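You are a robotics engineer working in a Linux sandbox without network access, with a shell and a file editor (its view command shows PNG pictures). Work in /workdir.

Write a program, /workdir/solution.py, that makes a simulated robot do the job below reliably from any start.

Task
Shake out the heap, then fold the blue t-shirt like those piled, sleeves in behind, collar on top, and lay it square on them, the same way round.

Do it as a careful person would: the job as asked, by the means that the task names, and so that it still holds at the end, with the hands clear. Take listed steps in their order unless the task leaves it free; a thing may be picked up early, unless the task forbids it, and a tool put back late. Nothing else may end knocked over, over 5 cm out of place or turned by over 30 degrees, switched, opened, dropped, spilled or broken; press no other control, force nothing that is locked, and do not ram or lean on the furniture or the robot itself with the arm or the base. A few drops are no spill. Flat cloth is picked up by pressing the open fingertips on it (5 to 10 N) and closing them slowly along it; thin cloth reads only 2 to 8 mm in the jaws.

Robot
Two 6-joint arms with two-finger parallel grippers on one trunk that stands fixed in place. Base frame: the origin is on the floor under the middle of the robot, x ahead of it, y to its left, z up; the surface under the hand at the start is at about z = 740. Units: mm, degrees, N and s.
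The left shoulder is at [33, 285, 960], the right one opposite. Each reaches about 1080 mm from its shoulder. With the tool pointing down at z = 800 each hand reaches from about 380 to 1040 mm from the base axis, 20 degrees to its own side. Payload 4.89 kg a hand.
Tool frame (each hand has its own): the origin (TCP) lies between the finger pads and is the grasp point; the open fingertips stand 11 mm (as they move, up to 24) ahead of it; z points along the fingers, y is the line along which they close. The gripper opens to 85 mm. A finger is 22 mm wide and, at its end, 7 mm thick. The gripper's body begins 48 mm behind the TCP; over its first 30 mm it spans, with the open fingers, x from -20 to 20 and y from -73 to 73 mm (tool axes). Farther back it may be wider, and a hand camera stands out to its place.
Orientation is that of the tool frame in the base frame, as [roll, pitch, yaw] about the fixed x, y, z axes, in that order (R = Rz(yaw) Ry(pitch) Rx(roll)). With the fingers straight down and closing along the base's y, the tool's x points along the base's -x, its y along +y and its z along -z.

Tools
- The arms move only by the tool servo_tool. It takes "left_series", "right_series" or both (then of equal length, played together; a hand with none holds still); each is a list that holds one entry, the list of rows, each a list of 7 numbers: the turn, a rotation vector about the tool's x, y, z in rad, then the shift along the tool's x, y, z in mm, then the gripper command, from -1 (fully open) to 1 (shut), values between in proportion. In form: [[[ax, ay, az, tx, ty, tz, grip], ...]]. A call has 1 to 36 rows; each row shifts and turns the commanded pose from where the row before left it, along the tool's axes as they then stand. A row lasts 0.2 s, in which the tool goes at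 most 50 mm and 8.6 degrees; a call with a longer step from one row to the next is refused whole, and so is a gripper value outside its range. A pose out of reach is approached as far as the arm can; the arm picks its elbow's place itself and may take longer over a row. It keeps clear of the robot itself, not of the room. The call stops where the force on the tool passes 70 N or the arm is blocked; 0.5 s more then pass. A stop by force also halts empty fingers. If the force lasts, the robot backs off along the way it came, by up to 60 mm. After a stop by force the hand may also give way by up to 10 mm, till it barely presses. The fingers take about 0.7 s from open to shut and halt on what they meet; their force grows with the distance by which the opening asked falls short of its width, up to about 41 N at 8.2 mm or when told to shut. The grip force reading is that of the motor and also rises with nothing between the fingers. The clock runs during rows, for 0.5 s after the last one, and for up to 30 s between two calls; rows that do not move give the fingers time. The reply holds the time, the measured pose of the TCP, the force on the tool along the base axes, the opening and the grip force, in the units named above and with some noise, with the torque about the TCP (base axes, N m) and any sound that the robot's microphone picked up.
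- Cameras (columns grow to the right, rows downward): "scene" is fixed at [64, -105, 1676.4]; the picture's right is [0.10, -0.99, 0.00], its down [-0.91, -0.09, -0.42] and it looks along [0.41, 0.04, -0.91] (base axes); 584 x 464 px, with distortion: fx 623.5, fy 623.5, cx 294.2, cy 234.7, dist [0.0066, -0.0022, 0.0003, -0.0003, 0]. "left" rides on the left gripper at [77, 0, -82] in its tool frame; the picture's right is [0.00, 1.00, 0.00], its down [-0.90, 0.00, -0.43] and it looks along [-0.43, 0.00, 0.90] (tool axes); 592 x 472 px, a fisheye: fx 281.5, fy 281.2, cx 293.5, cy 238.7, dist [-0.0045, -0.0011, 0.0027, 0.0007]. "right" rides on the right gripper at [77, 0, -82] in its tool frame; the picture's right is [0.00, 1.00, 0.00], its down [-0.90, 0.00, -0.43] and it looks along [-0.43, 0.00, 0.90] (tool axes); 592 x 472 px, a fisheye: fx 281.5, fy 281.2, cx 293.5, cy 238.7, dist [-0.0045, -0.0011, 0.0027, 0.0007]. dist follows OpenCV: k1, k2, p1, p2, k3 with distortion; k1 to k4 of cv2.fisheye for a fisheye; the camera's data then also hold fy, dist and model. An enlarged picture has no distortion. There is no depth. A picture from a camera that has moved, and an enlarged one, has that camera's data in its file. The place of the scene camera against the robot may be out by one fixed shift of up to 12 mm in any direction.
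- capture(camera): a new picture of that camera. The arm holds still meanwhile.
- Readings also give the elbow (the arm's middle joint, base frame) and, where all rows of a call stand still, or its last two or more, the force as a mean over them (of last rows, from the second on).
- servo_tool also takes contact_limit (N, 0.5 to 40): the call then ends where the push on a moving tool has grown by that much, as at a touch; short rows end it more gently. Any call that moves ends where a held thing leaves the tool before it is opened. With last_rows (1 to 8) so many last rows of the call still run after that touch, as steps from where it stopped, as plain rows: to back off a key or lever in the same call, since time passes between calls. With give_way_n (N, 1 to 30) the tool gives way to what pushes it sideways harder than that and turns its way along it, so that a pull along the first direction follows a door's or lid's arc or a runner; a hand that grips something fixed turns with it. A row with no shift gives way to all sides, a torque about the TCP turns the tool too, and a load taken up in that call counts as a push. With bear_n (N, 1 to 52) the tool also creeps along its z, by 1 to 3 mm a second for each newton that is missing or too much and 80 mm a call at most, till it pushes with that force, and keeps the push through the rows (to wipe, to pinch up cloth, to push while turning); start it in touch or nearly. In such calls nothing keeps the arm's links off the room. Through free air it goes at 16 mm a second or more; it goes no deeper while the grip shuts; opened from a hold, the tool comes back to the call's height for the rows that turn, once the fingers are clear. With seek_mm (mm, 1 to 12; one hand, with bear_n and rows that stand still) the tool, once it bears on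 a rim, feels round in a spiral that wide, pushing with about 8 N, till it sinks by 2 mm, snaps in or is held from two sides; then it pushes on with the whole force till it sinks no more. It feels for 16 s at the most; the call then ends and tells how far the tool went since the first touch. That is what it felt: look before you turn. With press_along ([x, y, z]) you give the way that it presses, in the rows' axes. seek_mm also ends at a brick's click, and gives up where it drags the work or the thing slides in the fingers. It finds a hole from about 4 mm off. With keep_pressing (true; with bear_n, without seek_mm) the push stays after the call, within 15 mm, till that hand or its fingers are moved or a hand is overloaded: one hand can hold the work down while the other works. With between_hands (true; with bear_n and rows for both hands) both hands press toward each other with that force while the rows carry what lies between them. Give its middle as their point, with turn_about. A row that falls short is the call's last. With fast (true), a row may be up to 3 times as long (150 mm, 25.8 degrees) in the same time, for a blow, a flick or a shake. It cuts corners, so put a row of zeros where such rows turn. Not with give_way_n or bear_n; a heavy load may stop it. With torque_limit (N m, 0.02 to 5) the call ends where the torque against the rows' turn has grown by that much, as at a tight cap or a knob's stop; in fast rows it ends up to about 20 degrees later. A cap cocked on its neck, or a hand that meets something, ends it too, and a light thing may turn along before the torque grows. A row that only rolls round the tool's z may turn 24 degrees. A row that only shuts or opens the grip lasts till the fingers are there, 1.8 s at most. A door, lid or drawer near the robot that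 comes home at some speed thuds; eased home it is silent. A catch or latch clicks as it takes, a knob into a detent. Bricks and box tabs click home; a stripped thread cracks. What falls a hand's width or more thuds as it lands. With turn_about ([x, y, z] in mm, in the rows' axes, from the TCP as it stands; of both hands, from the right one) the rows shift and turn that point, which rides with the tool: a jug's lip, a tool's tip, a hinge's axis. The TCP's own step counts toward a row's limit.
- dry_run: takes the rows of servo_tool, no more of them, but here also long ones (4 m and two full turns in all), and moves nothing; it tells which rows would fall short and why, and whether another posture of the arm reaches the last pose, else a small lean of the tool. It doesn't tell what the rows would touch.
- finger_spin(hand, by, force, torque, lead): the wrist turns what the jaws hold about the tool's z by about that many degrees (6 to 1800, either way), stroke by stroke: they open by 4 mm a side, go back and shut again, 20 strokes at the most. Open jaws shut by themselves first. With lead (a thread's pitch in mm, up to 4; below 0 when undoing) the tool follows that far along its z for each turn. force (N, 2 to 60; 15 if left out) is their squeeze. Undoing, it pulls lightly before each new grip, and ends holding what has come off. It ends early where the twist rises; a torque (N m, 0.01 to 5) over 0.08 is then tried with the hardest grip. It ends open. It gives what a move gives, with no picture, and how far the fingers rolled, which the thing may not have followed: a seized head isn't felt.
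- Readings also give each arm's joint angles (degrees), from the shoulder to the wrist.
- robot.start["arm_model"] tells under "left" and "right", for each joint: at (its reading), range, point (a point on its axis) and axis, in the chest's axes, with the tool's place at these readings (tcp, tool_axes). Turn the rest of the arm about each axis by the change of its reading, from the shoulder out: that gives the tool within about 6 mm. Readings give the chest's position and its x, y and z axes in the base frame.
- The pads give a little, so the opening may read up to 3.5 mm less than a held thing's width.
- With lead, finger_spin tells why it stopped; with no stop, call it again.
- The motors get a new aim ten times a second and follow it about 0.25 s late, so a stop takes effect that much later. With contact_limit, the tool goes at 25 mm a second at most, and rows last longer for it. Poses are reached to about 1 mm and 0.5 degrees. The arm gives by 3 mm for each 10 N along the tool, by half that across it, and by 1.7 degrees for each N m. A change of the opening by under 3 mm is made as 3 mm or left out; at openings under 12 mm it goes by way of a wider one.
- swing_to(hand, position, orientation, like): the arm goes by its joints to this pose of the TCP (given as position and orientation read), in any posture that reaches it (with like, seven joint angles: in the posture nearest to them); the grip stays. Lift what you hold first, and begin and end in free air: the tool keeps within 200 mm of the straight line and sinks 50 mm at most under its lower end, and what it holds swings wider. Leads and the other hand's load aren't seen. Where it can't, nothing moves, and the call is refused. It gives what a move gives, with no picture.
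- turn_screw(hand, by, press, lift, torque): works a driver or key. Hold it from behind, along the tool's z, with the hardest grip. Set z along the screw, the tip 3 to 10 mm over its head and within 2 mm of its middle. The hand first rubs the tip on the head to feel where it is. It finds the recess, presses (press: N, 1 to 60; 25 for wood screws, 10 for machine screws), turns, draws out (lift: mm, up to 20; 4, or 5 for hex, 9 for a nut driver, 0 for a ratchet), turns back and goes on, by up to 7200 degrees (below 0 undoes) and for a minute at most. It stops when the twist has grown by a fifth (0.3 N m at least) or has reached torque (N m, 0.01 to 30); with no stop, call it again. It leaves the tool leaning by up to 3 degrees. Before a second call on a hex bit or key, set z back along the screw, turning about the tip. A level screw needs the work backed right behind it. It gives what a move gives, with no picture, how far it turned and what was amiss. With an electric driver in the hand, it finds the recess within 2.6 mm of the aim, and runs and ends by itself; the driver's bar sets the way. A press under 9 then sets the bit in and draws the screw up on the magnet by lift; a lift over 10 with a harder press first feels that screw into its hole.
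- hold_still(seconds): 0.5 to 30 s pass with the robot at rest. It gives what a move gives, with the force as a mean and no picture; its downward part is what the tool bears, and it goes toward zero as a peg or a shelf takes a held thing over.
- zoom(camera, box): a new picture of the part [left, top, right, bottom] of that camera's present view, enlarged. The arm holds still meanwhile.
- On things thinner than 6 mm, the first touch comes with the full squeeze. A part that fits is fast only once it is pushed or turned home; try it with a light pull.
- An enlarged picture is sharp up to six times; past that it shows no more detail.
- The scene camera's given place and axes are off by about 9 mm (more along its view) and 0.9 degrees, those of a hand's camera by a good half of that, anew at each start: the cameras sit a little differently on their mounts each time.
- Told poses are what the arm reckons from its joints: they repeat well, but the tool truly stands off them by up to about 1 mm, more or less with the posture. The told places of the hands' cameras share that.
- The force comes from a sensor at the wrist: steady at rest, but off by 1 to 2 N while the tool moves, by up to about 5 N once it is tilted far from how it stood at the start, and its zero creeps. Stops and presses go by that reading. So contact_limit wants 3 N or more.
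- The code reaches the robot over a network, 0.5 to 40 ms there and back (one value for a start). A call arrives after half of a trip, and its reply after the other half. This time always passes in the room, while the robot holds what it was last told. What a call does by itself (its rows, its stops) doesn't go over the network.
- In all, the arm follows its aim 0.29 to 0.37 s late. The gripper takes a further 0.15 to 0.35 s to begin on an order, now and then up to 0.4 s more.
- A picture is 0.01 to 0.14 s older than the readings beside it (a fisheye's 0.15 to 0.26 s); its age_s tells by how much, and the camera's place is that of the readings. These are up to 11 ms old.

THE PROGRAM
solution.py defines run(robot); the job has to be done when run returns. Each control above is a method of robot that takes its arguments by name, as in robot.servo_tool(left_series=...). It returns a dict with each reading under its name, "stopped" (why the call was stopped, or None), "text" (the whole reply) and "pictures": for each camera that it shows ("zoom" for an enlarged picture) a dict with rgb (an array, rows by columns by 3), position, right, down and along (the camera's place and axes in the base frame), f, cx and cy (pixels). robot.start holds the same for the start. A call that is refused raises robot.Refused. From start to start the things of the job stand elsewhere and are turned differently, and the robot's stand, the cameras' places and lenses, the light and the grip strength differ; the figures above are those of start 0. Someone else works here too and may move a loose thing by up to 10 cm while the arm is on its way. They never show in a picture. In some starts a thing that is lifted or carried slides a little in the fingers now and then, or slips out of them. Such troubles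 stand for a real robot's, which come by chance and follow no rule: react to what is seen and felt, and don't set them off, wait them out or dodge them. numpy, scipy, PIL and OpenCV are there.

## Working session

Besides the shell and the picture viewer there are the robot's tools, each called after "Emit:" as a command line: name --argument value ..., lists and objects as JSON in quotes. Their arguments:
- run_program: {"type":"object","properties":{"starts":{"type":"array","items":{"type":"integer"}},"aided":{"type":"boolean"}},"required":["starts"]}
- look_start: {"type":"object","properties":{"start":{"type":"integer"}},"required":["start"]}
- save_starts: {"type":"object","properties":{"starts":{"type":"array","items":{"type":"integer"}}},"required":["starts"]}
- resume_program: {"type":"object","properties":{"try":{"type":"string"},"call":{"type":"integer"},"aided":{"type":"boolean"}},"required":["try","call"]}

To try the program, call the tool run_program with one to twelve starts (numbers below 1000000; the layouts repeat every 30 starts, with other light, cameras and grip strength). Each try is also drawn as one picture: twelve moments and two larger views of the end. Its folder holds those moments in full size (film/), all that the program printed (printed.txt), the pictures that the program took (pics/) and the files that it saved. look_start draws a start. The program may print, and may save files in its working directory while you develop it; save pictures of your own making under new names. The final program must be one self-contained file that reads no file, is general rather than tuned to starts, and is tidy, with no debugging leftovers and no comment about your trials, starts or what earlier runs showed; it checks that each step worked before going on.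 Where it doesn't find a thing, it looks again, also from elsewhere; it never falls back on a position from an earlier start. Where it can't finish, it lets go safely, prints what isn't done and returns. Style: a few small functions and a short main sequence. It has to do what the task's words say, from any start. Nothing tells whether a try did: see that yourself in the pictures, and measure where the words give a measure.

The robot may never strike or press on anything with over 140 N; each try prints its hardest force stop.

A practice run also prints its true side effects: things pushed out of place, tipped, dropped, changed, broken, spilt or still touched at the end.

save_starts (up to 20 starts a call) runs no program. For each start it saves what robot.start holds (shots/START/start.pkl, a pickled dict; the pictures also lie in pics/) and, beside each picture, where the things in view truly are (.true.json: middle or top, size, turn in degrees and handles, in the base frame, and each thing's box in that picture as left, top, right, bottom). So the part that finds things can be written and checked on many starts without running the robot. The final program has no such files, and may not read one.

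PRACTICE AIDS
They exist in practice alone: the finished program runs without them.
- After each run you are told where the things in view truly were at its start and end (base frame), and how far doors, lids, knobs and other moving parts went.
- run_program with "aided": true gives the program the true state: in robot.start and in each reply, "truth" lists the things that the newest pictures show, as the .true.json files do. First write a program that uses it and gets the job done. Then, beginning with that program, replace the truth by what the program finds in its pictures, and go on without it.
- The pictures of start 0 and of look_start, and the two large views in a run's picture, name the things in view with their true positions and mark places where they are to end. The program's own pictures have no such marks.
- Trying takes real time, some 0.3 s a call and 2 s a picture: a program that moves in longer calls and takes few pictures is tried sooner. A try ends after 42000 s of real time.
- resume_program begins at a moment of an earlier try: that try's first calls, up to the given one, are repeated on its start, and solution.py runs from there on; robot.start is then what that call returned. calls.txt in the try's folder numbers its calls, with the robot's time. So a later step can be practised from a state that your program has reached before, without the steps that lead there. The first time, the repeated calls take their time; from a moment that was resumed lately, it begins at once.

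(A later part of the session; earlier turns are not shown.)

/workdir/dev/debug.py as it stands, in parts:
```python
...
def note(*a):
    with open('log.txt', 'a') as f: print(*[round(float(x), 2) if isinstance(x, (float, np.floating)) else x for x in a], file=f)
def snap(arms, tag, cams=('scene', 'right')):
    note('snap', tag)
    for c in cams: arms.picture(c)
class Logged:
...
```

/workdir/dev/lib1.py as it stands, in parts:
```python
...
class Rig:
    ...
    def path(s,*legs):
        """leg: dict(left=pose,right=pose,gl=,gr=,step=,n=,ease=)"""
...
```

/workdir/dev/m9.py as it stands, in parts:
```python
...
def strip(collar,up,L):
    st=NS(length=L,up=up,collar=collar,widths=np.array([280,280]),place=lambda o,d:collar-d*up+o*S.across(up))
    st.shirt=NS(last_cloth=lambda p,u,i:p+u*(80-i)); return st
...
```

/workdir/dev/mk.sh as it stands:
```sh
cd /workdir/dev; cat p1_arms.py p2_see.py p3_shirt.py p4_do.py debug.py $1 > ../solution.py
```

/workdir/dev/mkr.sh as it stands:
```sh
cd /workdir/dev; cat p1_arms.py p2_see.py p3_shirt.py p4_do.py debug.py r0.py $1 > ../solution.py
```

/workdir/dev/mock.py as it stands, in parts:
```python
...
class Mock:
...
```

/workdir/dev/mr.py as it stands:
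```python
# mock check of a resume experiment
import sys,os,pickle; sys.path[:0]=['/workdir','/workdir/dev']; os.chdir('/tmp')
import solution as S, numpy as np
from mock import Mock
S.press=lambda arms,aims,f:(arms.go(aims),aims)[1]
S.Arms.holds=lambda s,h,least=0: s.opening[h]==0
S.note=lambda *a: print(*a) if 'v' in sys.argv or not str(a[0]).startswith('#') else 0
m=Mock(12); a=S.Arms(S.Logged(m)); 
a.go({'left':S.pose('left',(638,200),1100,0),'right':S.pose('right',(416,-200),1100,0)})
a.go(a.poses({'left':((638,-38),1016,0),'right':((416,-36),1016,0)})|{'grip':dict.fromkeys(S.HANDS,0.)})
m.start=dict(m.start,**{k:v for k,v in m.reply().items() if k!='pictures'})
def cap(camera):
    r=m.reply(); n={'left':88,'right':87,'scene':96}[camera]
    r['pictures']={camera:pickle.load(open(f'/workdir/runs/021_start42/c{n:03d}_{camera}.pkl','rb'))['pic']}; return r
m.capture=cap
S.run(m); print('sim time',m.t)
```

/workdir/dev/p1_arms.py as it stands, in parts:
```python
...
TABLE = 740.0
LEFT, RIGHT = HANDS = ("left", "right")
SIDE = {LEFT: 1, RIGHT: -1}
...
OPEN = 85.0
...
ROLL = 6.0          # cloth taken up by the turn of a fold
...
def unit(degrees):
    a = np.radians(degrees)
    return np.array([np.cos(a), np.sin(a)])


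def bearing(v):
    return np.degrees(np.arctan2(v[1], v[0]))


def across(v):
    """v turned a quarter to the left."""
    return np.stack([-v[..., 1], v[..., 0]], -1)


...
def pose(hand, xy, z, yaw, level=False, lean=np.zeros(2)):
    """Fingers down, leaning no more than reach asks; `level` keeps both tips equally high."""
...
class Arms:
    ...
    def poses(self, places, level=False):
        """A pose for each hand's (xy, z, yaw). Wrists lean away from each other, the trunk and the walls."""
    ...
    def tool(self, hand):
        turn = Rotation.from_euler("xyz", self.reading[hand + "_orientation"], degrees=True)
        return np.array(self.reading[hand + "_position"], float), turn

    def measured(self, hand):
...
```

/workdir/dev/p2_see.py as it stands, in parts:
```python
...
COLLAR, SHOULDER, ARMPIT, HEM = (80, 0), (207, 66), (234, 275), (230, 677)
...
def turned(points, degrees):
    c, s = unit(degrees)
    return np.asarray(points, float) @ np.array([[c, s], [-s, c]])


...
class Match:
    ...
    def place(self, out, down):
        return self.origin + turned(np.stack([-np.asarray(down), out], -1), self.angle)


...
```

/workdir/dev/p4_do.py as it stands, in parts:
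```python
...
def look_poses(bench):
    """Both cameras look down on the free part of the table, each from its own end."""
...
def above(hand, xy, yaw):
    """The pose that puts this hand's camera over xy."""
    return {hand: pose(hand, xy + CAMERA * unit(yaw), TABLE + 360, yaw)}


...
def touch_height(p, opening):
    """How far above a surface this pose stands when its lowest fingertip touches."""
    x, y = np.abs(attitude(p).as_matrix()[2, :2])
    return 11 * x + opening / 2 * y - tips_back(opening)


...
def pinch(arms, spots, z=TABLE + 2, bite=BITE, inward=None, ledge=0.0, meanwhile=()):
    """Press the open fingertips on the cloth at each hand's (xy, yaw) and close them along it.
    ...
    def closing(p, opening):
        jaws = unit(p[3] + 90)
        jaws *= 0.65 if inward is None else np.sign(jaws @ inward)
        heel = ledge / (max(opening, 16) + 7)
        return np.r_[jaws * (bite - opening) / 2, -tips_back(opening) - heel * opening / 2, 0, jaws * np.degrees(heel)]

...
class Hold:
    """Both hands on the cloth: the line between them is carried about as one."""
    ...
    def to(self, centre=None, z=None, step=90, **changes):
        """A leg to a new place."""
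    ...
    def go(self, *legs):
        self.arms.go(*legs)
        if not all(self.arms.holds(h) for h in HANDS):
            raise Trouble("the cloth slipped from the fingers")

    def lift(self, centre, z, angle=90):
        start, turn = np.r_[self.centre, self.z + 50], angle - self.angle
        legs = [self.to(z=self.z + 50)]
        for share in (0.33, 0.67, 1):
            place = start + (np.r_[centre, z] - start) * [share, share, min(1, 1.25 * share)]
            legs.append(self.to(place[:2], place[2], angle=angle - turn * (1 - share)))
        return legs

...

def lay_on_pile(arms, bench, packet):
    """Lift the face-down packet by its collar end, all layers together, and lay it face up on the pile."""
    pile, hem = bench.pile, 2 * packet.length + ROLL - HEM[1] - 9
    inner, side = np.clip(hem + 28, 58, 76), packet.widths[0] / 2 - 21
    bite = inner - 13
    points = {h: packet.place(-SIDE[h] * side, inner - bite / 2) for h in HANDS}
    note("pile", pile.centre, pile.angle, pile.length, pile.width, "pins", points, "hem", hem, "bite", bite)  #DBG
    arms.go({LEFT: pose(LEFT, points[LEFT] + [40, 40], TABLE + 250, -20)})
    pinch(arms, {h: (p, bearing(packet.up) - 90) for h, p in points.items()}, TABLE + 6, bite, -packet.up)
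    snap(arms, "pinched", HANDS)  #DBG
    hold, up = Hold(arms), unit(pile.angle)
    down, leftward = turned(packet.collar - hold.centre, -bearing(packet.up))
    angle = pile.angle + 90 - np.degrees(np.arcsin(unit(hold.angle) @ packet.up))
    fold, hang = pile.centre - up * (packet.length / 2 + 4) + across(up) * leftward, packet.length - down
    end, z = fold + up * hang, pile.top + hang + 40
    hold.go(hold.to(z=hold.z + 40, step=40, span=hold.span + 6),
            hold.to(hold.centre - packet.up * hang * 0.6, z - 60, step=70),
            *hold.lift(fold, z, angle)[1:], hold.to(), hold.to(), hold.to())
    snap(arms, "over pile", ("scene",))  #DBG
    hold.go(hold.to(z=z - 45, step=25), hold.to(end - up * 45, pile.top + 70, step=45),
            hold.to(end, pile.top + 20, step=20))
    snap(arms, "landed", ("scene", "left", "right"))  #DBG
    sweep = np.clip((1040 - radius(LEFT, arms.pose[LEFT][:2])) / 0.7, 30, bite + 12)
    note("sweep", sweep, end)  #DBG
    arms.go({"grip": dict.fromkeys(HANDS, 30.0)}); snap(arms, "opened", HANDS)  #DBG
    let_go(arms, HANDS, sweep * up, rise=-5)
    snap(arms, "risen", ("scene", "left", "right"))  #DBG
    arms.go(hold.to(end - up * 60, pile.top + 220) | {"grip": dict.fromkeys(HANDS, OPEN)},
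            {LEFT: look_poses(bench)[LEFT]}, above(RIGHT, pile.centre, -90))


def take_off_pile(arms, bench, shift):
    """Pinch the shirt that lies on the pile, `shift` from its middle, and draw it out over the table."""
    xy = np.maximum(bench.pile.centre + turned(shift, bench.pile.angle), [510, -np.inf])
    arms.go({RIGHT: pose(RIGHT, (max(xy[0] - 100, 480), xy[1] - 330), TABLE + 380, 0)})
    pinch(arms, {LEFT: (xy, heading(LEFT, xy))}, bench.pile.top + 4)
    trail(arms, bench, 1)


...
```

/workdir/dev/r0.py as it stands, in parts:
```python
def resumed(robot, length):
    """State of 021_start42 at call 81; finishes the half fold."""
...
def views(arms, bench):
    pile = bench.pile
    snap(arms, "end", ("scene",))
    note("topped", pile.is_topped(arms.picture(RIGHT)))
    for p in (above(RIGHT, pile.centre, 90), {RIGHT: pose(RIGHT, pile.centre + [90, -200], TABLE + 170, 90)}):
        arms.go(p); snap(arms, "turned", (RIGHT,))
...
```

View /workdir/out/a1.png

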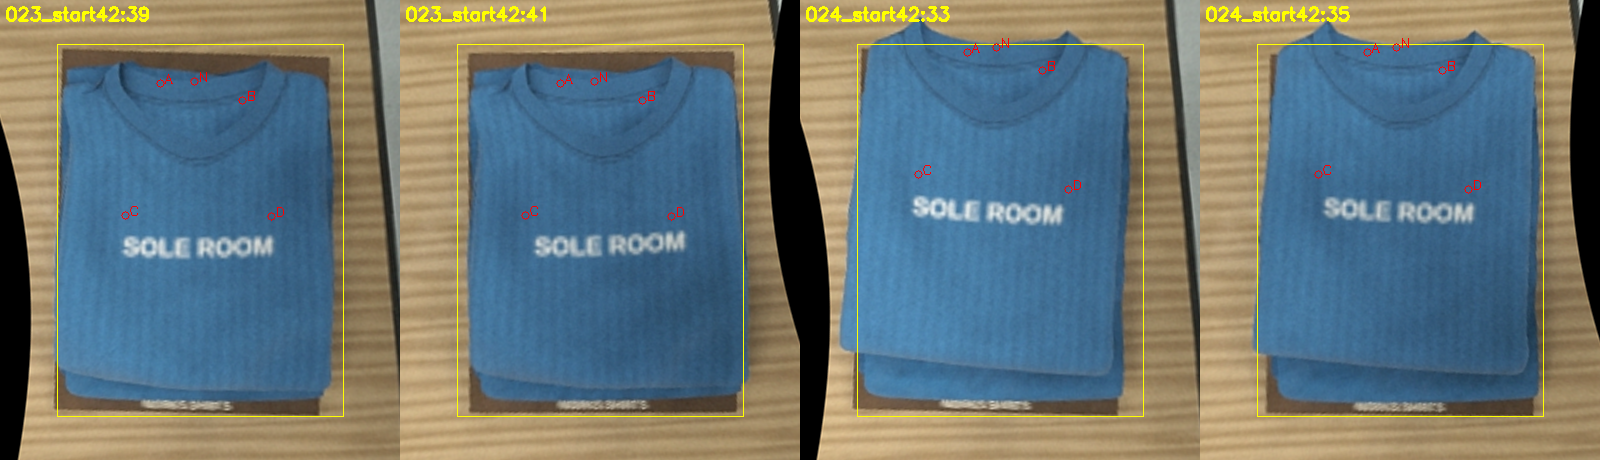

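View /workdir/out/a2.png

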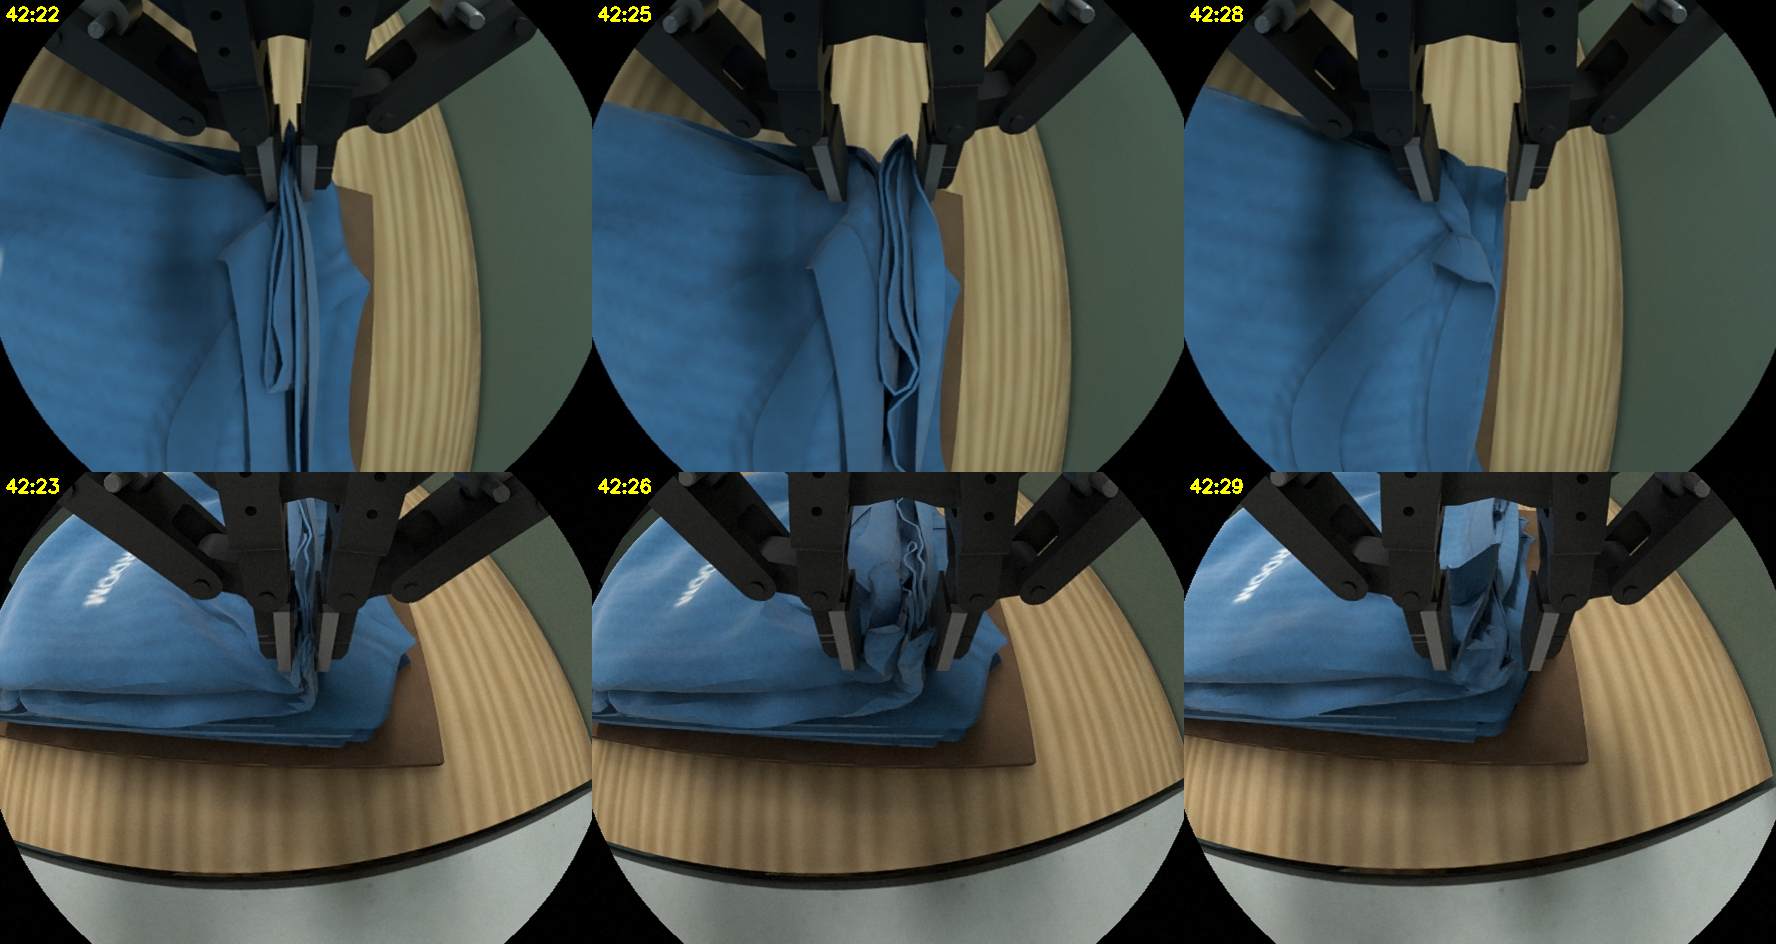

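```bash
cd /workdir; cp dev/p4_do.py dev/old_p4g.py; python - <<'E'
import re
s=open('dev/p4_do.py').read()
a=s.index('def lay_on_pile'); b=s.index('def take_off_pile')
new='''def lay_on_pile(arms, bench, packet):
    """Lift the face-down packet by its collar end, all layers together, and draw it face up onto the pile."""
    pile, hem = bench.pile, 2 * packet.length + ROLL - HEM[1]
    inner, side = np.clip(hem + 32, 60, 86), packet.widths[0] / 2 - 24
    bite = min(inner - 6, 78)
    points = {h: packet.place(-SIDE[h] * side, inner - bite / 2) for h in HANDS}
    note("pile", pile.centre, pile.angle, pile.length, pile.width, "pins", points, "hem", hem, "bite", bite)  #DBG
    arms.go({LEFT: pose(LEFT, points[LEFT] + [40, 40], TABLE + 250, -20)})
    pinch(arms, {h: (p, bearing(packet.up) - 90) for h, p in points.items()}, TABLE + 6.5, bite, -packet.up, 6.5)
    snap(arms, "pinched", HANDS)  #DBG
    hold, up = Hold(arms), unit(pile.angle)
    down, leftward = turned(packet.collar - hold.centre, -bearing(packet.up))
    angle = pile.angle + 90 - np.degrees(np.arcsin(unit(hold.angle) @ packet.up))
    fold, hang = pile.centre - up * packet.length / 2 + across(up) * leftward, packet.length - down
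    start, end, z = fold - up * np.clip(fold[0] - 235, 45, 75), fold + up * (hang - 3), pile.top + hang
    hold.go(hold.to(z=hold.z + 40, step=40, span=hold.span + 4), hold.to(hold.centre - packet.up * 170, z - 15, step=70),
            *hold.lift(start, z + 45, angle)[1:], hold.to(), hold.to())
    hold.go(hold.to(z=z - 30, step=26), hold.to(fold - up * 10, z - 52, step=28),
            hold.to(end - up * 95, pile.top + 48, step=45))
    snap(arms, "draped", ("scene", "left", "right"))  #DBG
    hold.go(hold.to(end - up * 55, pile.top + 26, step=25), hold.to(end, pile.top + 22, step=19))
    snap(arms, "landed", ("scene", "left", "right"))  #DBG
    ends = arms.poses({h: (p[:2] + 55 * up, pile.top + 15, p[3]) for h, p in arms.pose.items()})
    arms.go({"grip": dict.fromkeys(HANDS, 30.0)},
            dict({h: p + [0, 0, touch_height(p, 30), 0, 0, 0] for h, p in ends.items()}, step=20))
    snap(arms, "swept", HANDS)  #DBG
    arms.go(arms.poses({h: (p[:2] - up * 10, pile.top + 110, p[3]) for h, p in arms.pose.items()}),
            hold.to(end - up * 60, pile.top + 220) | {"grip": dict.fromkeys(HANDS, OPEN)},
            {LEFT: look_poses(bench)[LEFT]}, above(RIGHT, pile.centre, -90))


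'''
open('dev/p4_do.py','w').write(s[:a]+new+s[b:])
E
cat > dev/r4.py <<'E'


def run(robot):
    arms, bench, packet = resumed(robot, 364)
    try:
        lay_on_pile(arms, bench, packet)
    except Trouble as why:
        note("TROUBLE", why); snap(arms, "trouble", ("scene", "left", "right")); return
    views(arms, bench)
E
cat dev/m9.py dev/mall.sh; cat dev/mock.py; cat dev/lay.py
```

```text
# kinematic check of all handling steps on every layout, with made-up cloth
import sys,os,glob,pickle; sys.path[:0]=['/workdir','/workdir/dev']; os.chdir('/tmp')
import solution as S, numpy as np, types
from mock import Mock
S.press=lambda arms,aims,f:(arms.go(aims),aims)[1]
S.snap=lambda *a:0
S.note=lambda *a:0
S.Arms.holds=lambda s,h,least=0: s.opening[h]==0
NS=types.SimpleNamespace
PILE=S.Pile
def bench(s):
    S.Pile=PILE; return pickle.load(open(f'/workdir/dev/cache/bench{s}.pkl','rb'))
def strip(collar,up,L):
    st=NS(length=L,up=up,collar=collar,widths=np.array([280,280]),place=lambda o,d:collar-d*up+o*S.across(up))
    st.shirt=NS(last_cloth=lambda p,u,i:p+u*(80-i)); return st
def stretch(self,most):
    self.go(self.to(self.centre - S.unit(self.angle) * (self.true-self.span) / 2, span=self.true))
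S.Hold.stretch=stretch
rec={}
old=S.let_go
def let_go(arms,hands,slide,*after,**k):
    rec['p']={h:arms.pose[h][:2].copy() for h in hands}; old(arms,hands,slide,*after,**k)
S.let_go=let_go
oldp=S.pinch
def pinch(arms,spots,*a,**k):
    oldp(arms,spots,*a,**k)
    if V: print('     pinch',{h:(S.np.round(arms.pose[h]).astype(int).tolist(),round(spots[h][1]),round(S.radius(h,spots[h][0]))) for h in spots})
S.pinch=pinch
V='v' in sys.argv[1] if __name__=='__main__' else 0
def say(*a):
    if V: print(*a)
if __name__=='__main__':
  what=sys.argv[1]
  for s in map(int,sys.argv[2:]):
   try:
    b=bench(s); m=Mock(s); m.bench=b; a=S.Arms(S.Logged(m)); a.corner=np.array([b.far,b.left]); print('==',s,b.near,b.far,b.left,round(b.pile.left))
    a.go({h: S.pose(h, (540, 260 * S.SIDE[h]), S.TABLE + 460, 0) for h in S.HANDS}); a.go(S.look_poses(b)); pl=b.pile.left
    P=b.pile; S.Pile=lambda *a:P
    def ends(e): S.spread_by_ends(a,b,NS(tip=lambda h,sc:e[h]),None); say('  ends',{h:p.round() for h,p in rec['p'].items()},m.t); return rec['p']
    if 'h' in what:
        heap=[t for t in m.start['truth'] if 'works' in t['name']][0]
        c=np.mean(np.array(heap['own_corners'])[:,:2],0) if 'own_corners' in heap else None
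        a.go({h: S.pose(h, (540, 260 * S.SIDE[h]), S.TABLE + 460, 0) for h in S.HANDS}); a.go(S.aside(b))
        for yaw in (90,-90): a.go(S.above('left',np.array(heap.get('middle',c))[:2],yaw))
        a.go({'left':S.look_poses(b)['left']})
        for yaw in (-90,90): a.go(S.above('right',P.centre,yaw))
        a.go(S.look_poses(b))
        S.shake_heap(a,b,NS(points=c[None])); say('  heap',c.round(),m.t)
        tipxy=np.array([max(b.near+170,450),pl+170])*.8+.2*rec['p']['left']
        S.shake_by_tip(a,b,NS(tip=lambda h,sc:tipxy,points=((tipxy+rec['p']['left'])/2)[None]),None); say('  tip',tipxy.round(),m.t)
        S.Hold.true=760
        p=ends({'right':rec['p']['left'].copy(),'left':np.array([min(b.far-110,900),b.left-90])})
        p=ends({'right':p['right']-[5,0],'left':p['left']-[250,0]})
        S.Hold.true=650; t=m.t
        q=p['right']*.41+p['left']*.59-[410,0]; q[0]=max(q[0],b.near+22,345)
        S.spread_by_side(a,b,{'right':p['right']-[5,0],'left':q},54); say('   -> side',{h:q.round() for h,q in rec['p'].items()},round(m.t-t,1))
        S.spread_by_side(a,b,{'left':p['left']-[130,0],'right':np.array([max(p['right'][0]-400,b.near+30,350),p['right'][1]+170])}); say('   -> side H',round(m.t-t,1))
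    if 'f' in what:
        S.Hold.true=645; t=m.t; xc=max(b.near+48,350); y,sp=S.berth(b,645)
        S.spread_by_side(a,b,{'left':np.array([xc+300,y+310]),'right':np.array([xc+340,y-310])},0,np.array([-1.,0])); p=rec['p']
        say('   -> near side',{h:q.round() for h,q in p.items()},round(m.t-t,1)); t=m.t
        collar=p['left']+[113,45]; place=lambda o,d:collar-np.stack([o,d],-1)
        F=NS(match=NS(place=place),side=-1,shirt=NS(depth=np.full(S.GRID.shape[:2],50),bench=b),hem_corner=lambda:place(-214,661))
        F.sleeve=lambda:S.Flank.sleeve(F)
        S.fold_far_side(a,b,F,place(np.array([138,138]),np.array([50,650])))
        say('   -> far side',F.sleeve()-collar,round(m.t-t,1)); t=m.t
        def col(start,up): rec['c']=start+200*up; return rec['c']
        S.Shirt=lambda *a:NS(collar=col)
        S.fold_in_half(a,b,strip(collar,S.unit(90),684))
        say('   -> half',rec['c'].round(),round(m.t-t,1)); t=m.t
        a.go(S.above('right', P.centre, -90), S.above('left', rec['c']-[0,180], -90))
        S.lay_on_pile(a,b,strip(rec['c'],S.unit(90),360)); say('   -> pile',round(m.t-t,1))
        a.go(S.above('right',P.centre,90)); a.go({'right': S.pose('right', P.centre + [90, -200], S.TABLE + 170, 90)}); a.go(S.look_poses(b))
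        for sh in ((-60, 70), (40, 70), (-60, 0)): S.take_off_pile(a,b,sh)
   except S.Trouble as e: print('   TROUBLE',e)
cd /workdir; w=$1; shift
(python dev/m9.py $w $(seq 0 14) > /tmp/a.txt 2>&1 &  python dev/m9.py $w $(seq 15 29) > /tmp/b.txt 2>&1; wait); cat /tmp/a.txt /tmp/b.txt | grep -v -e '^   ->' -e '^   sides' -e '^   pile' -e '^  heap' -e '^  tip' -e '^  ends' | awk '/^==/{h=$0;next} /^ flank/{f=$0;next} {if(h)print h; h=""; print f, $0}' | cut -c1-230
import pickle,sys,json,numpy as np
sys.path.insert(0,'/workdir/dev')
from kin import *
def segdist(a,b,c,d):
    t=np.linspace(0,1,12)[:,None]
    return np.linalg.norm((a+(b-a)*t)[:,None]-(c+(d-c)*t)[None],axis=2).min()
class Mock:
    mock=True
    class Refused(Exception): pass
    def __init__(s,start,truthfn=None):
        s.start=pickle.load(open(f'/workdir/shots/{start}/start.pkl','rb'))
        s.start['truth']=sum([json.load(open(f'/workdir/shots/{start}/pics/000_{c}.true.json'))['things'] for c in('scene','left','right')],[])
        s.arm={h:Arm(s.start['arm_model'][h]) for h in('left','right')}
        s.q={h:s.arm[h].at.copy() for h in s.arm}; s.t=0; s.g={h:-1 for h in s.arm}; s.truthfn=truthfn; s.issues=[]; s.n=0
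    def reply(s):
        r=dict(time=round(s.t,1),stopped=None,text='',pictures={})
        for h in s.arm:
            x,R,_,_=s.arm[h].fk(s.q[h])
            r[h+'_position']=list(x); r[h+'_orientation']=list(Rot.from_matrix(R).as_euler('xyz',degrees=True))
            r[h+'_force']=[0,0,0]; r[h+'_grip_width']=max(4,(1-s.g[h])*42.5); r[h+'_grasp_force']=0
            r[h+'_joint angles']=list(np.degrees(np.insert(s.q[h],2,0)))
        return r
    def caps(s,h):
        x,R,P,A=s.arm[h].fk(s.q[h]); z=R[:,2]; w=55 if s.g[h]<0.5 else 45; o=(P[1]-P[0])/np.linalg.norm(P[1]-P[0])
        return [(P[2],P[3],42),(P[3],P[4],45),(P[4]+(P[4]-P[5])*.4,P[5],45),(P[5]-z*50,x-z*140,45),(x-z*100+R[:,1]*(w-30),x-z*100-R[:,1]*(w-30),35),(x-z*60+R[:,1]*(w-10),x-z*60-R[:,1]*(w-10),18),(x+R@[77,0,-92],x+R@[77,0,-100],22),(x,x-z*50,8),
                (P[1],P[2]+131*o,54),(P[0],P[1]+15*o,62),(P[2],P[2]+140*o,56)]
    def servo_tool(s,left_series=None,right_series=None,fast=False,**kw):
        s.n+=1
        ser={h:v[0] for h,v in(('left',left_series),('right',right_series)) if v}
        T={h:s.arm[h].fk(s.q[h])[:2] for h in ser}; k=3 if fast else 1; bad={}
        N=len(next(iter(ser.values()))); assert N<=36
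        for i in range(N):
            for h in ser:
                r=np.array(ser[h][i]); p,R=T[h]
                if np.linalg.norm(r[3:6])>50*k or np.degrees(np.linalg.norm(r[:3]))>8.6*k: bad[h+' step']=(i,r.round(2).tolist())
                T[h]=p+R@r[3:6],R@Rot.from_rotvec(r[:3]).as_matrix()
                q,e,P=s.arm[h].ik(*T[h],s.q[h])
                if np.degrees(np.abs(q-s.q[h]).max())>40: bad[h+' speed']=(i,np.degrees(q-s.q[h]).round().tolist())
                s.q[h]=q; s.g[h]=r[6]
                if e>2: bad[h+' reach']=(i,round(e),T[h][0].round().tolist(),np.degrees(q).round().tolist())
                low=[min(a[2],b[2])-w for a,b,w in s.caps(h)[:7]]
                if min(low)<745: bad[h+' low']=(i,np.round(low).tolist())
            L,Rr=s.caps('left'),s.caps('right')
            d=min((segdist(a,b,c,e)-w-v,j,k2) for j,(a,b,w) in enumerate(L) for k2,(c,e,v) in enumerate(Rr))
            if d[0]<(50 if max(d[1:])>7 else 42) and d[0]<bad.get('near',(0,(99,)))[1][0]: bad['near']=(i,(round(d[0]),*d[1:]))
            if getattr(s,'bench',None):
                w=max(max(a[1],c[1])+r for a,c,r in L[:7])+15-s.bench.left
                f=max(max(a[0],c[0])+r for a,c,r in L+Rr)-s.bench.far
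                if w>125 and w>bad.get('shelf',(0,0))[1]: bad['shelf']=(i,round(w))
                if f>-12 and f>bad.get('wall',(0,0))[1]: bad['wall']=(i,round(f))
            for h in ser:
                if abs(np.degrees(s.q[h][2]))>152: bad[h+' elbow']=(i,round(np.degrees(s.q[h][2])))
            s.t+=.2
        s.t+=.5
        if bad and not(N<3 and s.issues) and not (N==10 and s.issues and s.issues[-1][0]>=s.n-2): s.issues.append((s.n,bad)); import traceback; print('   !!!',[f.name for f in traceback.extract_stack()[1:-4] if f.name not in('go','play')],bad)
        return s.reply()
    def capture(s,camera):
        s.n+=1
        r=s.reply(); r['pictures']={camera:s.start['pictures'][camera]}
        if s.truthfn: r['truth']=s.truthfn(s,r)
        return r
    def zoom(s,camera,box):
        r=s.capture(camera); r['pictures']['zoom']=r['pictures'][camera]; return r
LAY= {(366, 9): (0, 190, 497.0, -412.0, 17.0), (716, 63): (1, 445, 793.0, -360.0, 17.0), (654, -13): (2, 445, 785.0, -366.0, 13.0), (466, 52): (3, 255, 622.0, -337.0, -13.0), (722, 132): (4, 490, 753.0, -200.0, 9.0), (662, 38): (5, 390, 685.0, -319.0, 11.0), (679, 63): (6, 440, 713.0, -365.0, 9.0), (436, 23): (7, 190, 502.0, -410.0, -12.0), (456, 23): (8, 300, 636.0, -359.0, 14.0), (538, 156): (9, 350, 652.0, -205.0, 2.0), (604, 39): (10, 390, 724.0, -276.0, 19.0), (418, 34): (11, 190, 548.0, -408.0, 19.0), (628, 112): (12, 380, 719.0, -312.0, -6.0), (545, 34): (13, 280, 631.0, -276.0, -1.0), (676, 209): (14, 445, 817.0, -107.0, -1.0), (395, -168): (15, 195, 532.0, -537.0, 5.0), (714, 80): (16, 445, 742.0, -363.0, 11.0), (403, -110): (17, 195, 559.0, -408.0, 2.0), (462, -51): (18, 200, 521.0, -439.0, -3.0), (534, -61): (19, 305, 656.0, -354.0, -9.0), (524, -74): (20, 295, 633.0, -411.0, 7.0), (488, 72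): (21, 250, 500.0, -349.0, -6.0), (480, -94): (22, 250, 601.0, -406.0, 19.0), (536, -70): (23, 290, 658.0, -343.0, -9.0), (402, -159): (24, 200, 459.0, -433.0, 11.0), (556, 79): (25, 350, 680.0, -337.0, 13.0), (356, -78): (26, 200, 430.0, -522.0, -3.0), (441, -71): (27, 245, 540.0, -422.0, -5.0), (457, -47): (28, 170, 549.0, -411.0, -16.0), (478, 27): (29, 300, 562.0, -308.0, 5.0)}
```

```bash
cd /workdir; sh dev/mk.sh e11.py; time sh dev/mall.sh f; sh dev/mkr.sh r4.py; python dev/mr.py v | tail -32 | cut -c1-200
```

```text
== 0 248.0 894.0 566.0 -227
    !!! ['lay_on_pile', 'pinch', 'pinch'] {'near': (11, (46, 8, 2))}
    !!! ['lay_on_pile'] {'near': (16, (45, 7, 8))}
    !!! ['lay_on_pile'] {'near': (2, (40, 7, 8))}
== 3 248.0 944.0 558.0 -150
    !!! ['lay_on_pile', 'pinch', 'pinch'] {'near': (11, (46, 8, 2))}
== 7 238.0 898.0 574.0 -226
    !!! ['lay_on_pile', 'pinch', 'pinch'] {'near': (11, (45, 8, 2))}
== 8 294.0 1004.0 560.0 -186
    !!! ['lay_on_pile', 'pinch', 'pinch'] {'near': (11, (45, 8, 2))}
== 11 236.0 898.0 566.0 -219
    !!! ['lay_on_pile', 'pinch', 'pinch'] {'near': (11, (45, 8, 2))}
== 13 280.0 998.0 676.0 -135
    !!! ['lay_on_pile', 'pinch', 'pinch'] {'near': (11, (45, 8, 2))}
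== 14 444.0 1150.0 804.0 27
    !!! ['lay_on_pile', 'pinch', 'pinch'] {'right reach': (13, 22, [485.0, 355.0, 771.0], [57.0, 87.0, 2.0, 77.0, 107.0, 58.0]), 'right low': (11, [912.0, 909.0, 788.0, 786.0, 753.0, 726.0, 759.0])}
== 15 238.0 890.0 470.0 -375
    !!! ['lay_on_pile', 'pinch', 'pinch'] {'near': (11, (45, 8, 2))}
== 17 238.0 902.0 532.0 -246
    !!! ['lay_on_pile', 'pinch', 'pinch'] {'near': (11, (45, 8, 2))}
== 18 238.0 904.0 558.0 -289
    !!! ['lay_on_pile', 'pinch', 'pinch'] {'near': (11, (45, 8, 2))}
== 19 300.0 998.0 558.0 -182
    !!! ['lay_on_pile', 'pinch', 'pinch'] {'near': (11, (45, 8, 2))}
== 20 300.0 998.0 568.0 -255
    !!! ['lay_on_pile', 'pinch', 'pinch'] {'near': (11, (45, 8, 2))}
== 21 244.0 952.0 612.0 -192
    !!! ['lay_on_pile', 'pinch', 'pinch'] {'near': (11, (45, 8, 2))}
== 22 248.0 942.0 522.0 -216
    !!! ['lay_on_pile', 'pinch', 'pinch'] {'near': (11, (46, 8, 2))}
== 23 292.0 1000.0 568.0 -179
    !!! ['lay_on_pile', 'pinch', 'pinch'] {'near': (11, (45, 8, 2))}
== 24 240.0 902.0 474.0 -255
    !!! ['lay_on_pile', 'pinch', 'pinch'] {'near': (11, (45, 8, 2))}
    !!! ['lay_on_pile'] {'near': (14, (43, 7, 8))}
    !!! ['lay_on_pile'] {'near': (2, (33, 7, 8))}
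== 26 270.0 888.0 468.0 -358
    !!! ['lay_on_pile', 'pinch', 'pinch'] {'near': (11, (46, 8, 2))}
    !!! ['lay_on_pile'] {'near': (2, (35, 7, 8))}
== 27 248.0 944.0 572.0 -259
    !!! ['lay_on_pile', 'pinch', 'pinch'] {'near': (11, (45, 8, 2))}
== 28 236.0 898.0 564.0 -223
    !!! ['lay_on_pile', 'pinch', 'pinch'] {'near': (11, (45, 8, 2))}
== 29 296.0 998.0 650.0 -156
    !!! ['lay_on_pile', 'pinch', 'pinch'] {'near': (11, (45, 8, 2))}
snap pinched
#10 cap left
#11 cap right
#12 rows 14 t=20.4 (+3.3) real 0 |l [ 479 -173 1143] F[0 0 0] w4.0 |r [ 455 -400 1143] F[0 0 0] w4.0 
#13 rows 13 t=23.5 (+3.1) real 0 |l [ 740 -199  857] F[0 0 0] w4.0 |r [ 720 -429  857] F[0 0 0] w4.0 
snap draped
#14 cap scene
#15 cap left
#16 cap right
#17 rows 5 t=25.0 (+1.5) real 0 |l [ 828 -205  828] F[0 0 0] w4.0 |r [ 814 -437  831] F[0 0 0] w4.0 
snap landed
#18 cap scene
#19 cap left
#20 cap right
#21 rows 4 t=26.3 (+1.3) real 0 |l [ 878 -208  829] F[0 0 0] w30.0 |r [ 869 -442  823] F[0 0 0] w30.0 
snap swept
#22 cap left
#23 cap right
#24 rows 23 t=31.4 (+5.1) real 0 |l [ 693  456 1104] F[0 0 0] w85.0 |r [ 716 -389 1124] F[0 0 0] w85.0 
snap end
#25 cap scene
#26 cap right
topped over 0.0 print 796 771 [-6.6  0.1] [-6.3 -0.8]
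slope -0.004226206036210479
topped True
#27 rows 10 t=33.9 (+2.5) real 0 |r [ 716 -235 1124] F[0 0 0] w85.0 
snap turned
#28 cap right
#29 rows 4 t=35.2 (+1.3) real 0 |r [ 806 -512  934] F[0 0 0] w85.0 
snap turned
#30 cap right
sim time 35.19999999999997
real	0m49.291s
user	1m32.777s
sys	0m0.320s
```

```bash
cd /workdir; python - <<'E'
s=open('dev/p4_do.py').read()
s=s.replace("heel = ledge / (max(opening, 16) + 7)","heel = ledge / (max(opening, 30) + 7)")
open('dev/p4_do.py','w').write(s)
E
sh dev/mk.sh e11.py; sh dev/mall.sh f; cat > /tmp/q.py <<'E'
import sys; sys.path[:0]=['/workdir','/workdir/dev']
from m9 import *
s=int(sys.argv[1]); b=bench(s); m=Mock(s); m.bench=b; a=S.Arms(S.Logged(m)); a.corner=np.array([b.far,b.left]); P=b.pile
old=m.servo_tool
def st(**k):
    r=old(**k)
    print({h:(np.round(a.tool(h)[0]).tolist()) for h in S.HANDS})
    for h in S.HANDS:
        x,R,Pp,A=m.arm[h].fk(m.q[h]); print('   ',h,np.degrees(m.q[h]).round(),np.round(Pp[1:]).astype(int).tolist(),x.round())
    return r
a.go(S.look_poses(b)); c=np.array([max(b.near+48,350)+113,P.left+360+60])
a.go(S.above('right', P.centre, -90), S.above('left', c-[0,180], -90))
m.servo_tool=st
S.lay_on_pile(a,b,strip(c,S.unit(90),360))
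E
python /tmp/q.py 24 | cut -c1-250
```

```text
== 0 248.0 894.0 566.0 -227
    !!! ['lay_on_pile'] {'near': (16, (45, 7, 8))}
    !!! ['lay_on_pile'] {'near': (2, (40, 7, 8))}
== 24 240.0 902.0 474.0 -255
    !!! ['lay_on_pile'] {'near': (14, (43, 7, 8))}
    !!! ['lay_on_pile'] {'near': (2, (33, 7, 8))}
== 26 270.0 888.0 468.0 -358
    !!! ['lay_on_pile'] {'near': (2, (35, 7, 8))}
{'left': [463.0, -92.0, 1124.0], 'right': [454.0, -503.0, 1124.0]}
    left [ 12.  17.  89. 106.  90.  -8.] [[31, 285, 960], [181, 387, 1366], [548, 306, 1256], [521, 182, 1256], [619, 161, 1156]] [ 619.  161. 1014.]
    right [-31. -15. 106.  91.  90.  59.] [[132, -302, 960], [-32, -356, 1370], [303, -559, 1366], [369, -451, 1366], [454, -503, 1266]] [ 454. -503. 1124.]
{'left': [619.0, 161.0, 1014.0], 'right': [454.0, -503.0, 1124.0]}
    left [ 17.  32. 106. 136.  90.  17.] [[20, 288, 960], [275, 348, 1319], [527, 272, 1029], [490, 150, 1029], [583, 121, 926]] [580. 121. 784.]
    right [ 50.  33. 105. 139.  91.  50.] [[-46, -331, 960], [204, -238, 1316], [373, -37, 1025], [276, 45, 1025], [343, 121, 926]] [346. 121. 784.]
{'left': [580.0, 121.0, 784.0], 'right': [346.0, 121.0, 784.0]}
    left [ 15.  34. 108. 142.  85.  15.] [[25, 287, 960], [291, 352, 1310], [522, 291, 1000], [489, 168, 1000], [583, 134, 900]] [580. 123. 758.]
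    right [ 51.  37. 102. 136.  94.  51.] [[-48, -333, 960], [215, -216, 1299], [377, -15, 1004], [278, 64, 1004], [343, 134, 900]] [346. 123. 758.]
{'left': [580.0, 123.0, 758.0], 'right': [346.0, 123.0, 758.0]}
    left [ 16.  34. 107. 143.  80.  16.] [[22, 287, 960], [288, 347, 1311], [524, 280, 1006], [490, 158, 1006], [583, 113, 910]] [580.  88. 770.]
    right [ 50.  34. 103. 131.  98.  51.] [[-46, -332, 960], [207, -231, 1311], [375, -27, 1021], [277, 53, 1021], [343, 113, 910]] [346.  88. 770.]
   !!! ['lay_on_pile'] {'near': (13, (43, 7, 8))}
{'left': [580.0, 88.0, 770.0], 'right': [346.0, 88.0, 770.0]}
    left [ 55.  46.  34.  60.  47. 146.] [[-53, 341, 960], [229, 166, 1256], [450, -151, 1325], [346, -224, 1325], [329, -319, 1222]] [ 229. -346. 1125.]
    right [ -40.   -8.  102.   53.  120. -125.] [[149, -315, 960], [22, -379, 1381], [320, -632, 1347], [402, -535, 1347], [382, -583, 1216]] [ 273. -583. 1124.]
   !!! ['lay_on_pile'] {'near': (2, (33, 7, 8))}
{'left': [229.0, -346.0, 1125.0], 'right': [273.0, -583.0, 1124.0]}
    left [ 51.  55.  51. 100.  83. 151.] [[-47, 333, 960], [273, 147, 1206], [511, -147, 1104], [412, -227, 1104], [459, -307, 997]] [ 438. -309.  857.]
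    right [ -32.   10.  123.  125.   94. -132.] [[132, -302, 960], [126, -452, 1379], [369, -602, 1110], [435, -494, 1110], [504, -544, 997]] [ 481. -542.  857.]
{'left': [438.0, -309.0, 857.0], 'right': [481.0, -542.0, 857.0]}
    left [ 48.  58.  48. 108.  89. 148.] [[-42, 327, 960], [299, 149, 1184], [553, -128, 1071], [459, -214, 1071], [527, -289, 973]] [ 527. -292.  831.]
    right [ -27.   19.  118.  137.   89. -127.] [[122, -297, 960], [187, -476, 1362], [425, -597, 1074], [482, -483, 1074], [571, -527, 973]] [ 571. -524.  831.]
{'left': [527.0, -292.0, 831.0], 'right': [571.0, -524.0, 831.0]}
    left [ 44.  63.  40. 104.  89. 145.] [[-37, 321, 960], [325, 150, 1154], [598, -117, 1064], [509, -207, 1064], [581, -279, 965]] [ 581. -282.  823.]
    right [ -23.   25.  110.  135.   89. -124.] [[115, -293, 960], [229, -486, 1344], [483, -595, 1066], [534, -479, 1066], [625, -517, 965]] [ 625. -514.  823.]
{'left': [581.0, -282.0, 823.0], 'right': [625.0, -514.0, 823.0]}
    left [  2.   4.  91.  96.  90. -88.] [[54, 282, 960], [91, 412, 1384], [481, 395, 1346], [476, 268, 1346], [576, 264, 1246]] [ 576.  264. 1104.]
    right [-31. -15. 106.  91.  90.  59.] [[132, -302, 960], [-32, -356, 1370], [303, -559, 1366], [369, -451, 1366], [454, -503, 1266]] [ 454. -503. 1124.]
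```

```bash
cd /workdir; cat > dev/k1.py <<'E'


LAY = {(366, 9): (0, 190, 497.0, -412.0, 17.0), (716, 63): (1, 445, 793.0, -360.0, 17.0), (654, -13): (2, 445, 785.0, -366.0, 13.0),  (436, 23): (7, 190, 502.0, -410.0, -12.0), (402, -159): (24, 200, 459.0, -433.0, 11.0), (356, -78): (26, 200, 430.0, -522.0, -3.0)}
def run(robot):
    arms = Arms(Logged(robot))
    c = [t for t in robot.start["truth"] if "works" in t["name"]][0]["centre"][:2]
    _, _, px, py, ang = LAY[min(LAY, key=lambda k: np.hypot(k[0] - c[0], k[1] - c[1]))]
    up = unit(ang); top = 785; hang = 290; fold = np.array([px, py]) - up * 184; z = top + hang
    arms.go(arms.poses({LEFT: ((600, 60), 1120, 0), RIGHT: ((400, -80), 1120, 0)}) | {"grip": dict.fromkeys(HANDS, 0.)})
    hold = Hold(arms, {LEFT: 0, RIGHT: 0}); hold.span = 234
    def go(tag, *legs):
        try: arms.go(*legs)
        except Trouble as e: print("TROUBLE", e)
        last = legs[-1]
        print(tag, {h: (np.round(last[h]).astype(int).tolist(), np.round(arms.measured(h) - last[h]).astype(int).tolist()) for h in HANDS}, arms.reading["text"][:200].split("time:")[0], flush=True)
    go("lift", *hold.lift(fold - up * 45, z + 45, ang + 90)[1:])
    for margin in (45, 60, 75, 90) if px < 600 else ():
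        go(f"m{margin} high", hold.to(fold - up * margin, z + 45))
        go(f"m{margin} low", hold.to(z=z - 30))
    end = fold + up * (hang - 3)
    go("drape", hold.to(fold - up * 10, z - 52), hold.to(end - up * 95, top + 48))
    go("end", hold.to(end, top + 22, step=30))
    ends = arms.poses({h: (p[:2] + 55 * up, top + 15, p[3]) for h, p in arms.pose.items()})
    go("sweep", {"grip": dict.fromkeys(HANDS, 30.0)}, dict({h: p + [0, 0, touch_height(p, 30), 0, 0, 0] for h, p in ends.items()}, step=20))
    go("up", hold.to(end - up * 60, top + 220))
E
sh dev/mk.sh k1.py
```

```text
(no output)
```

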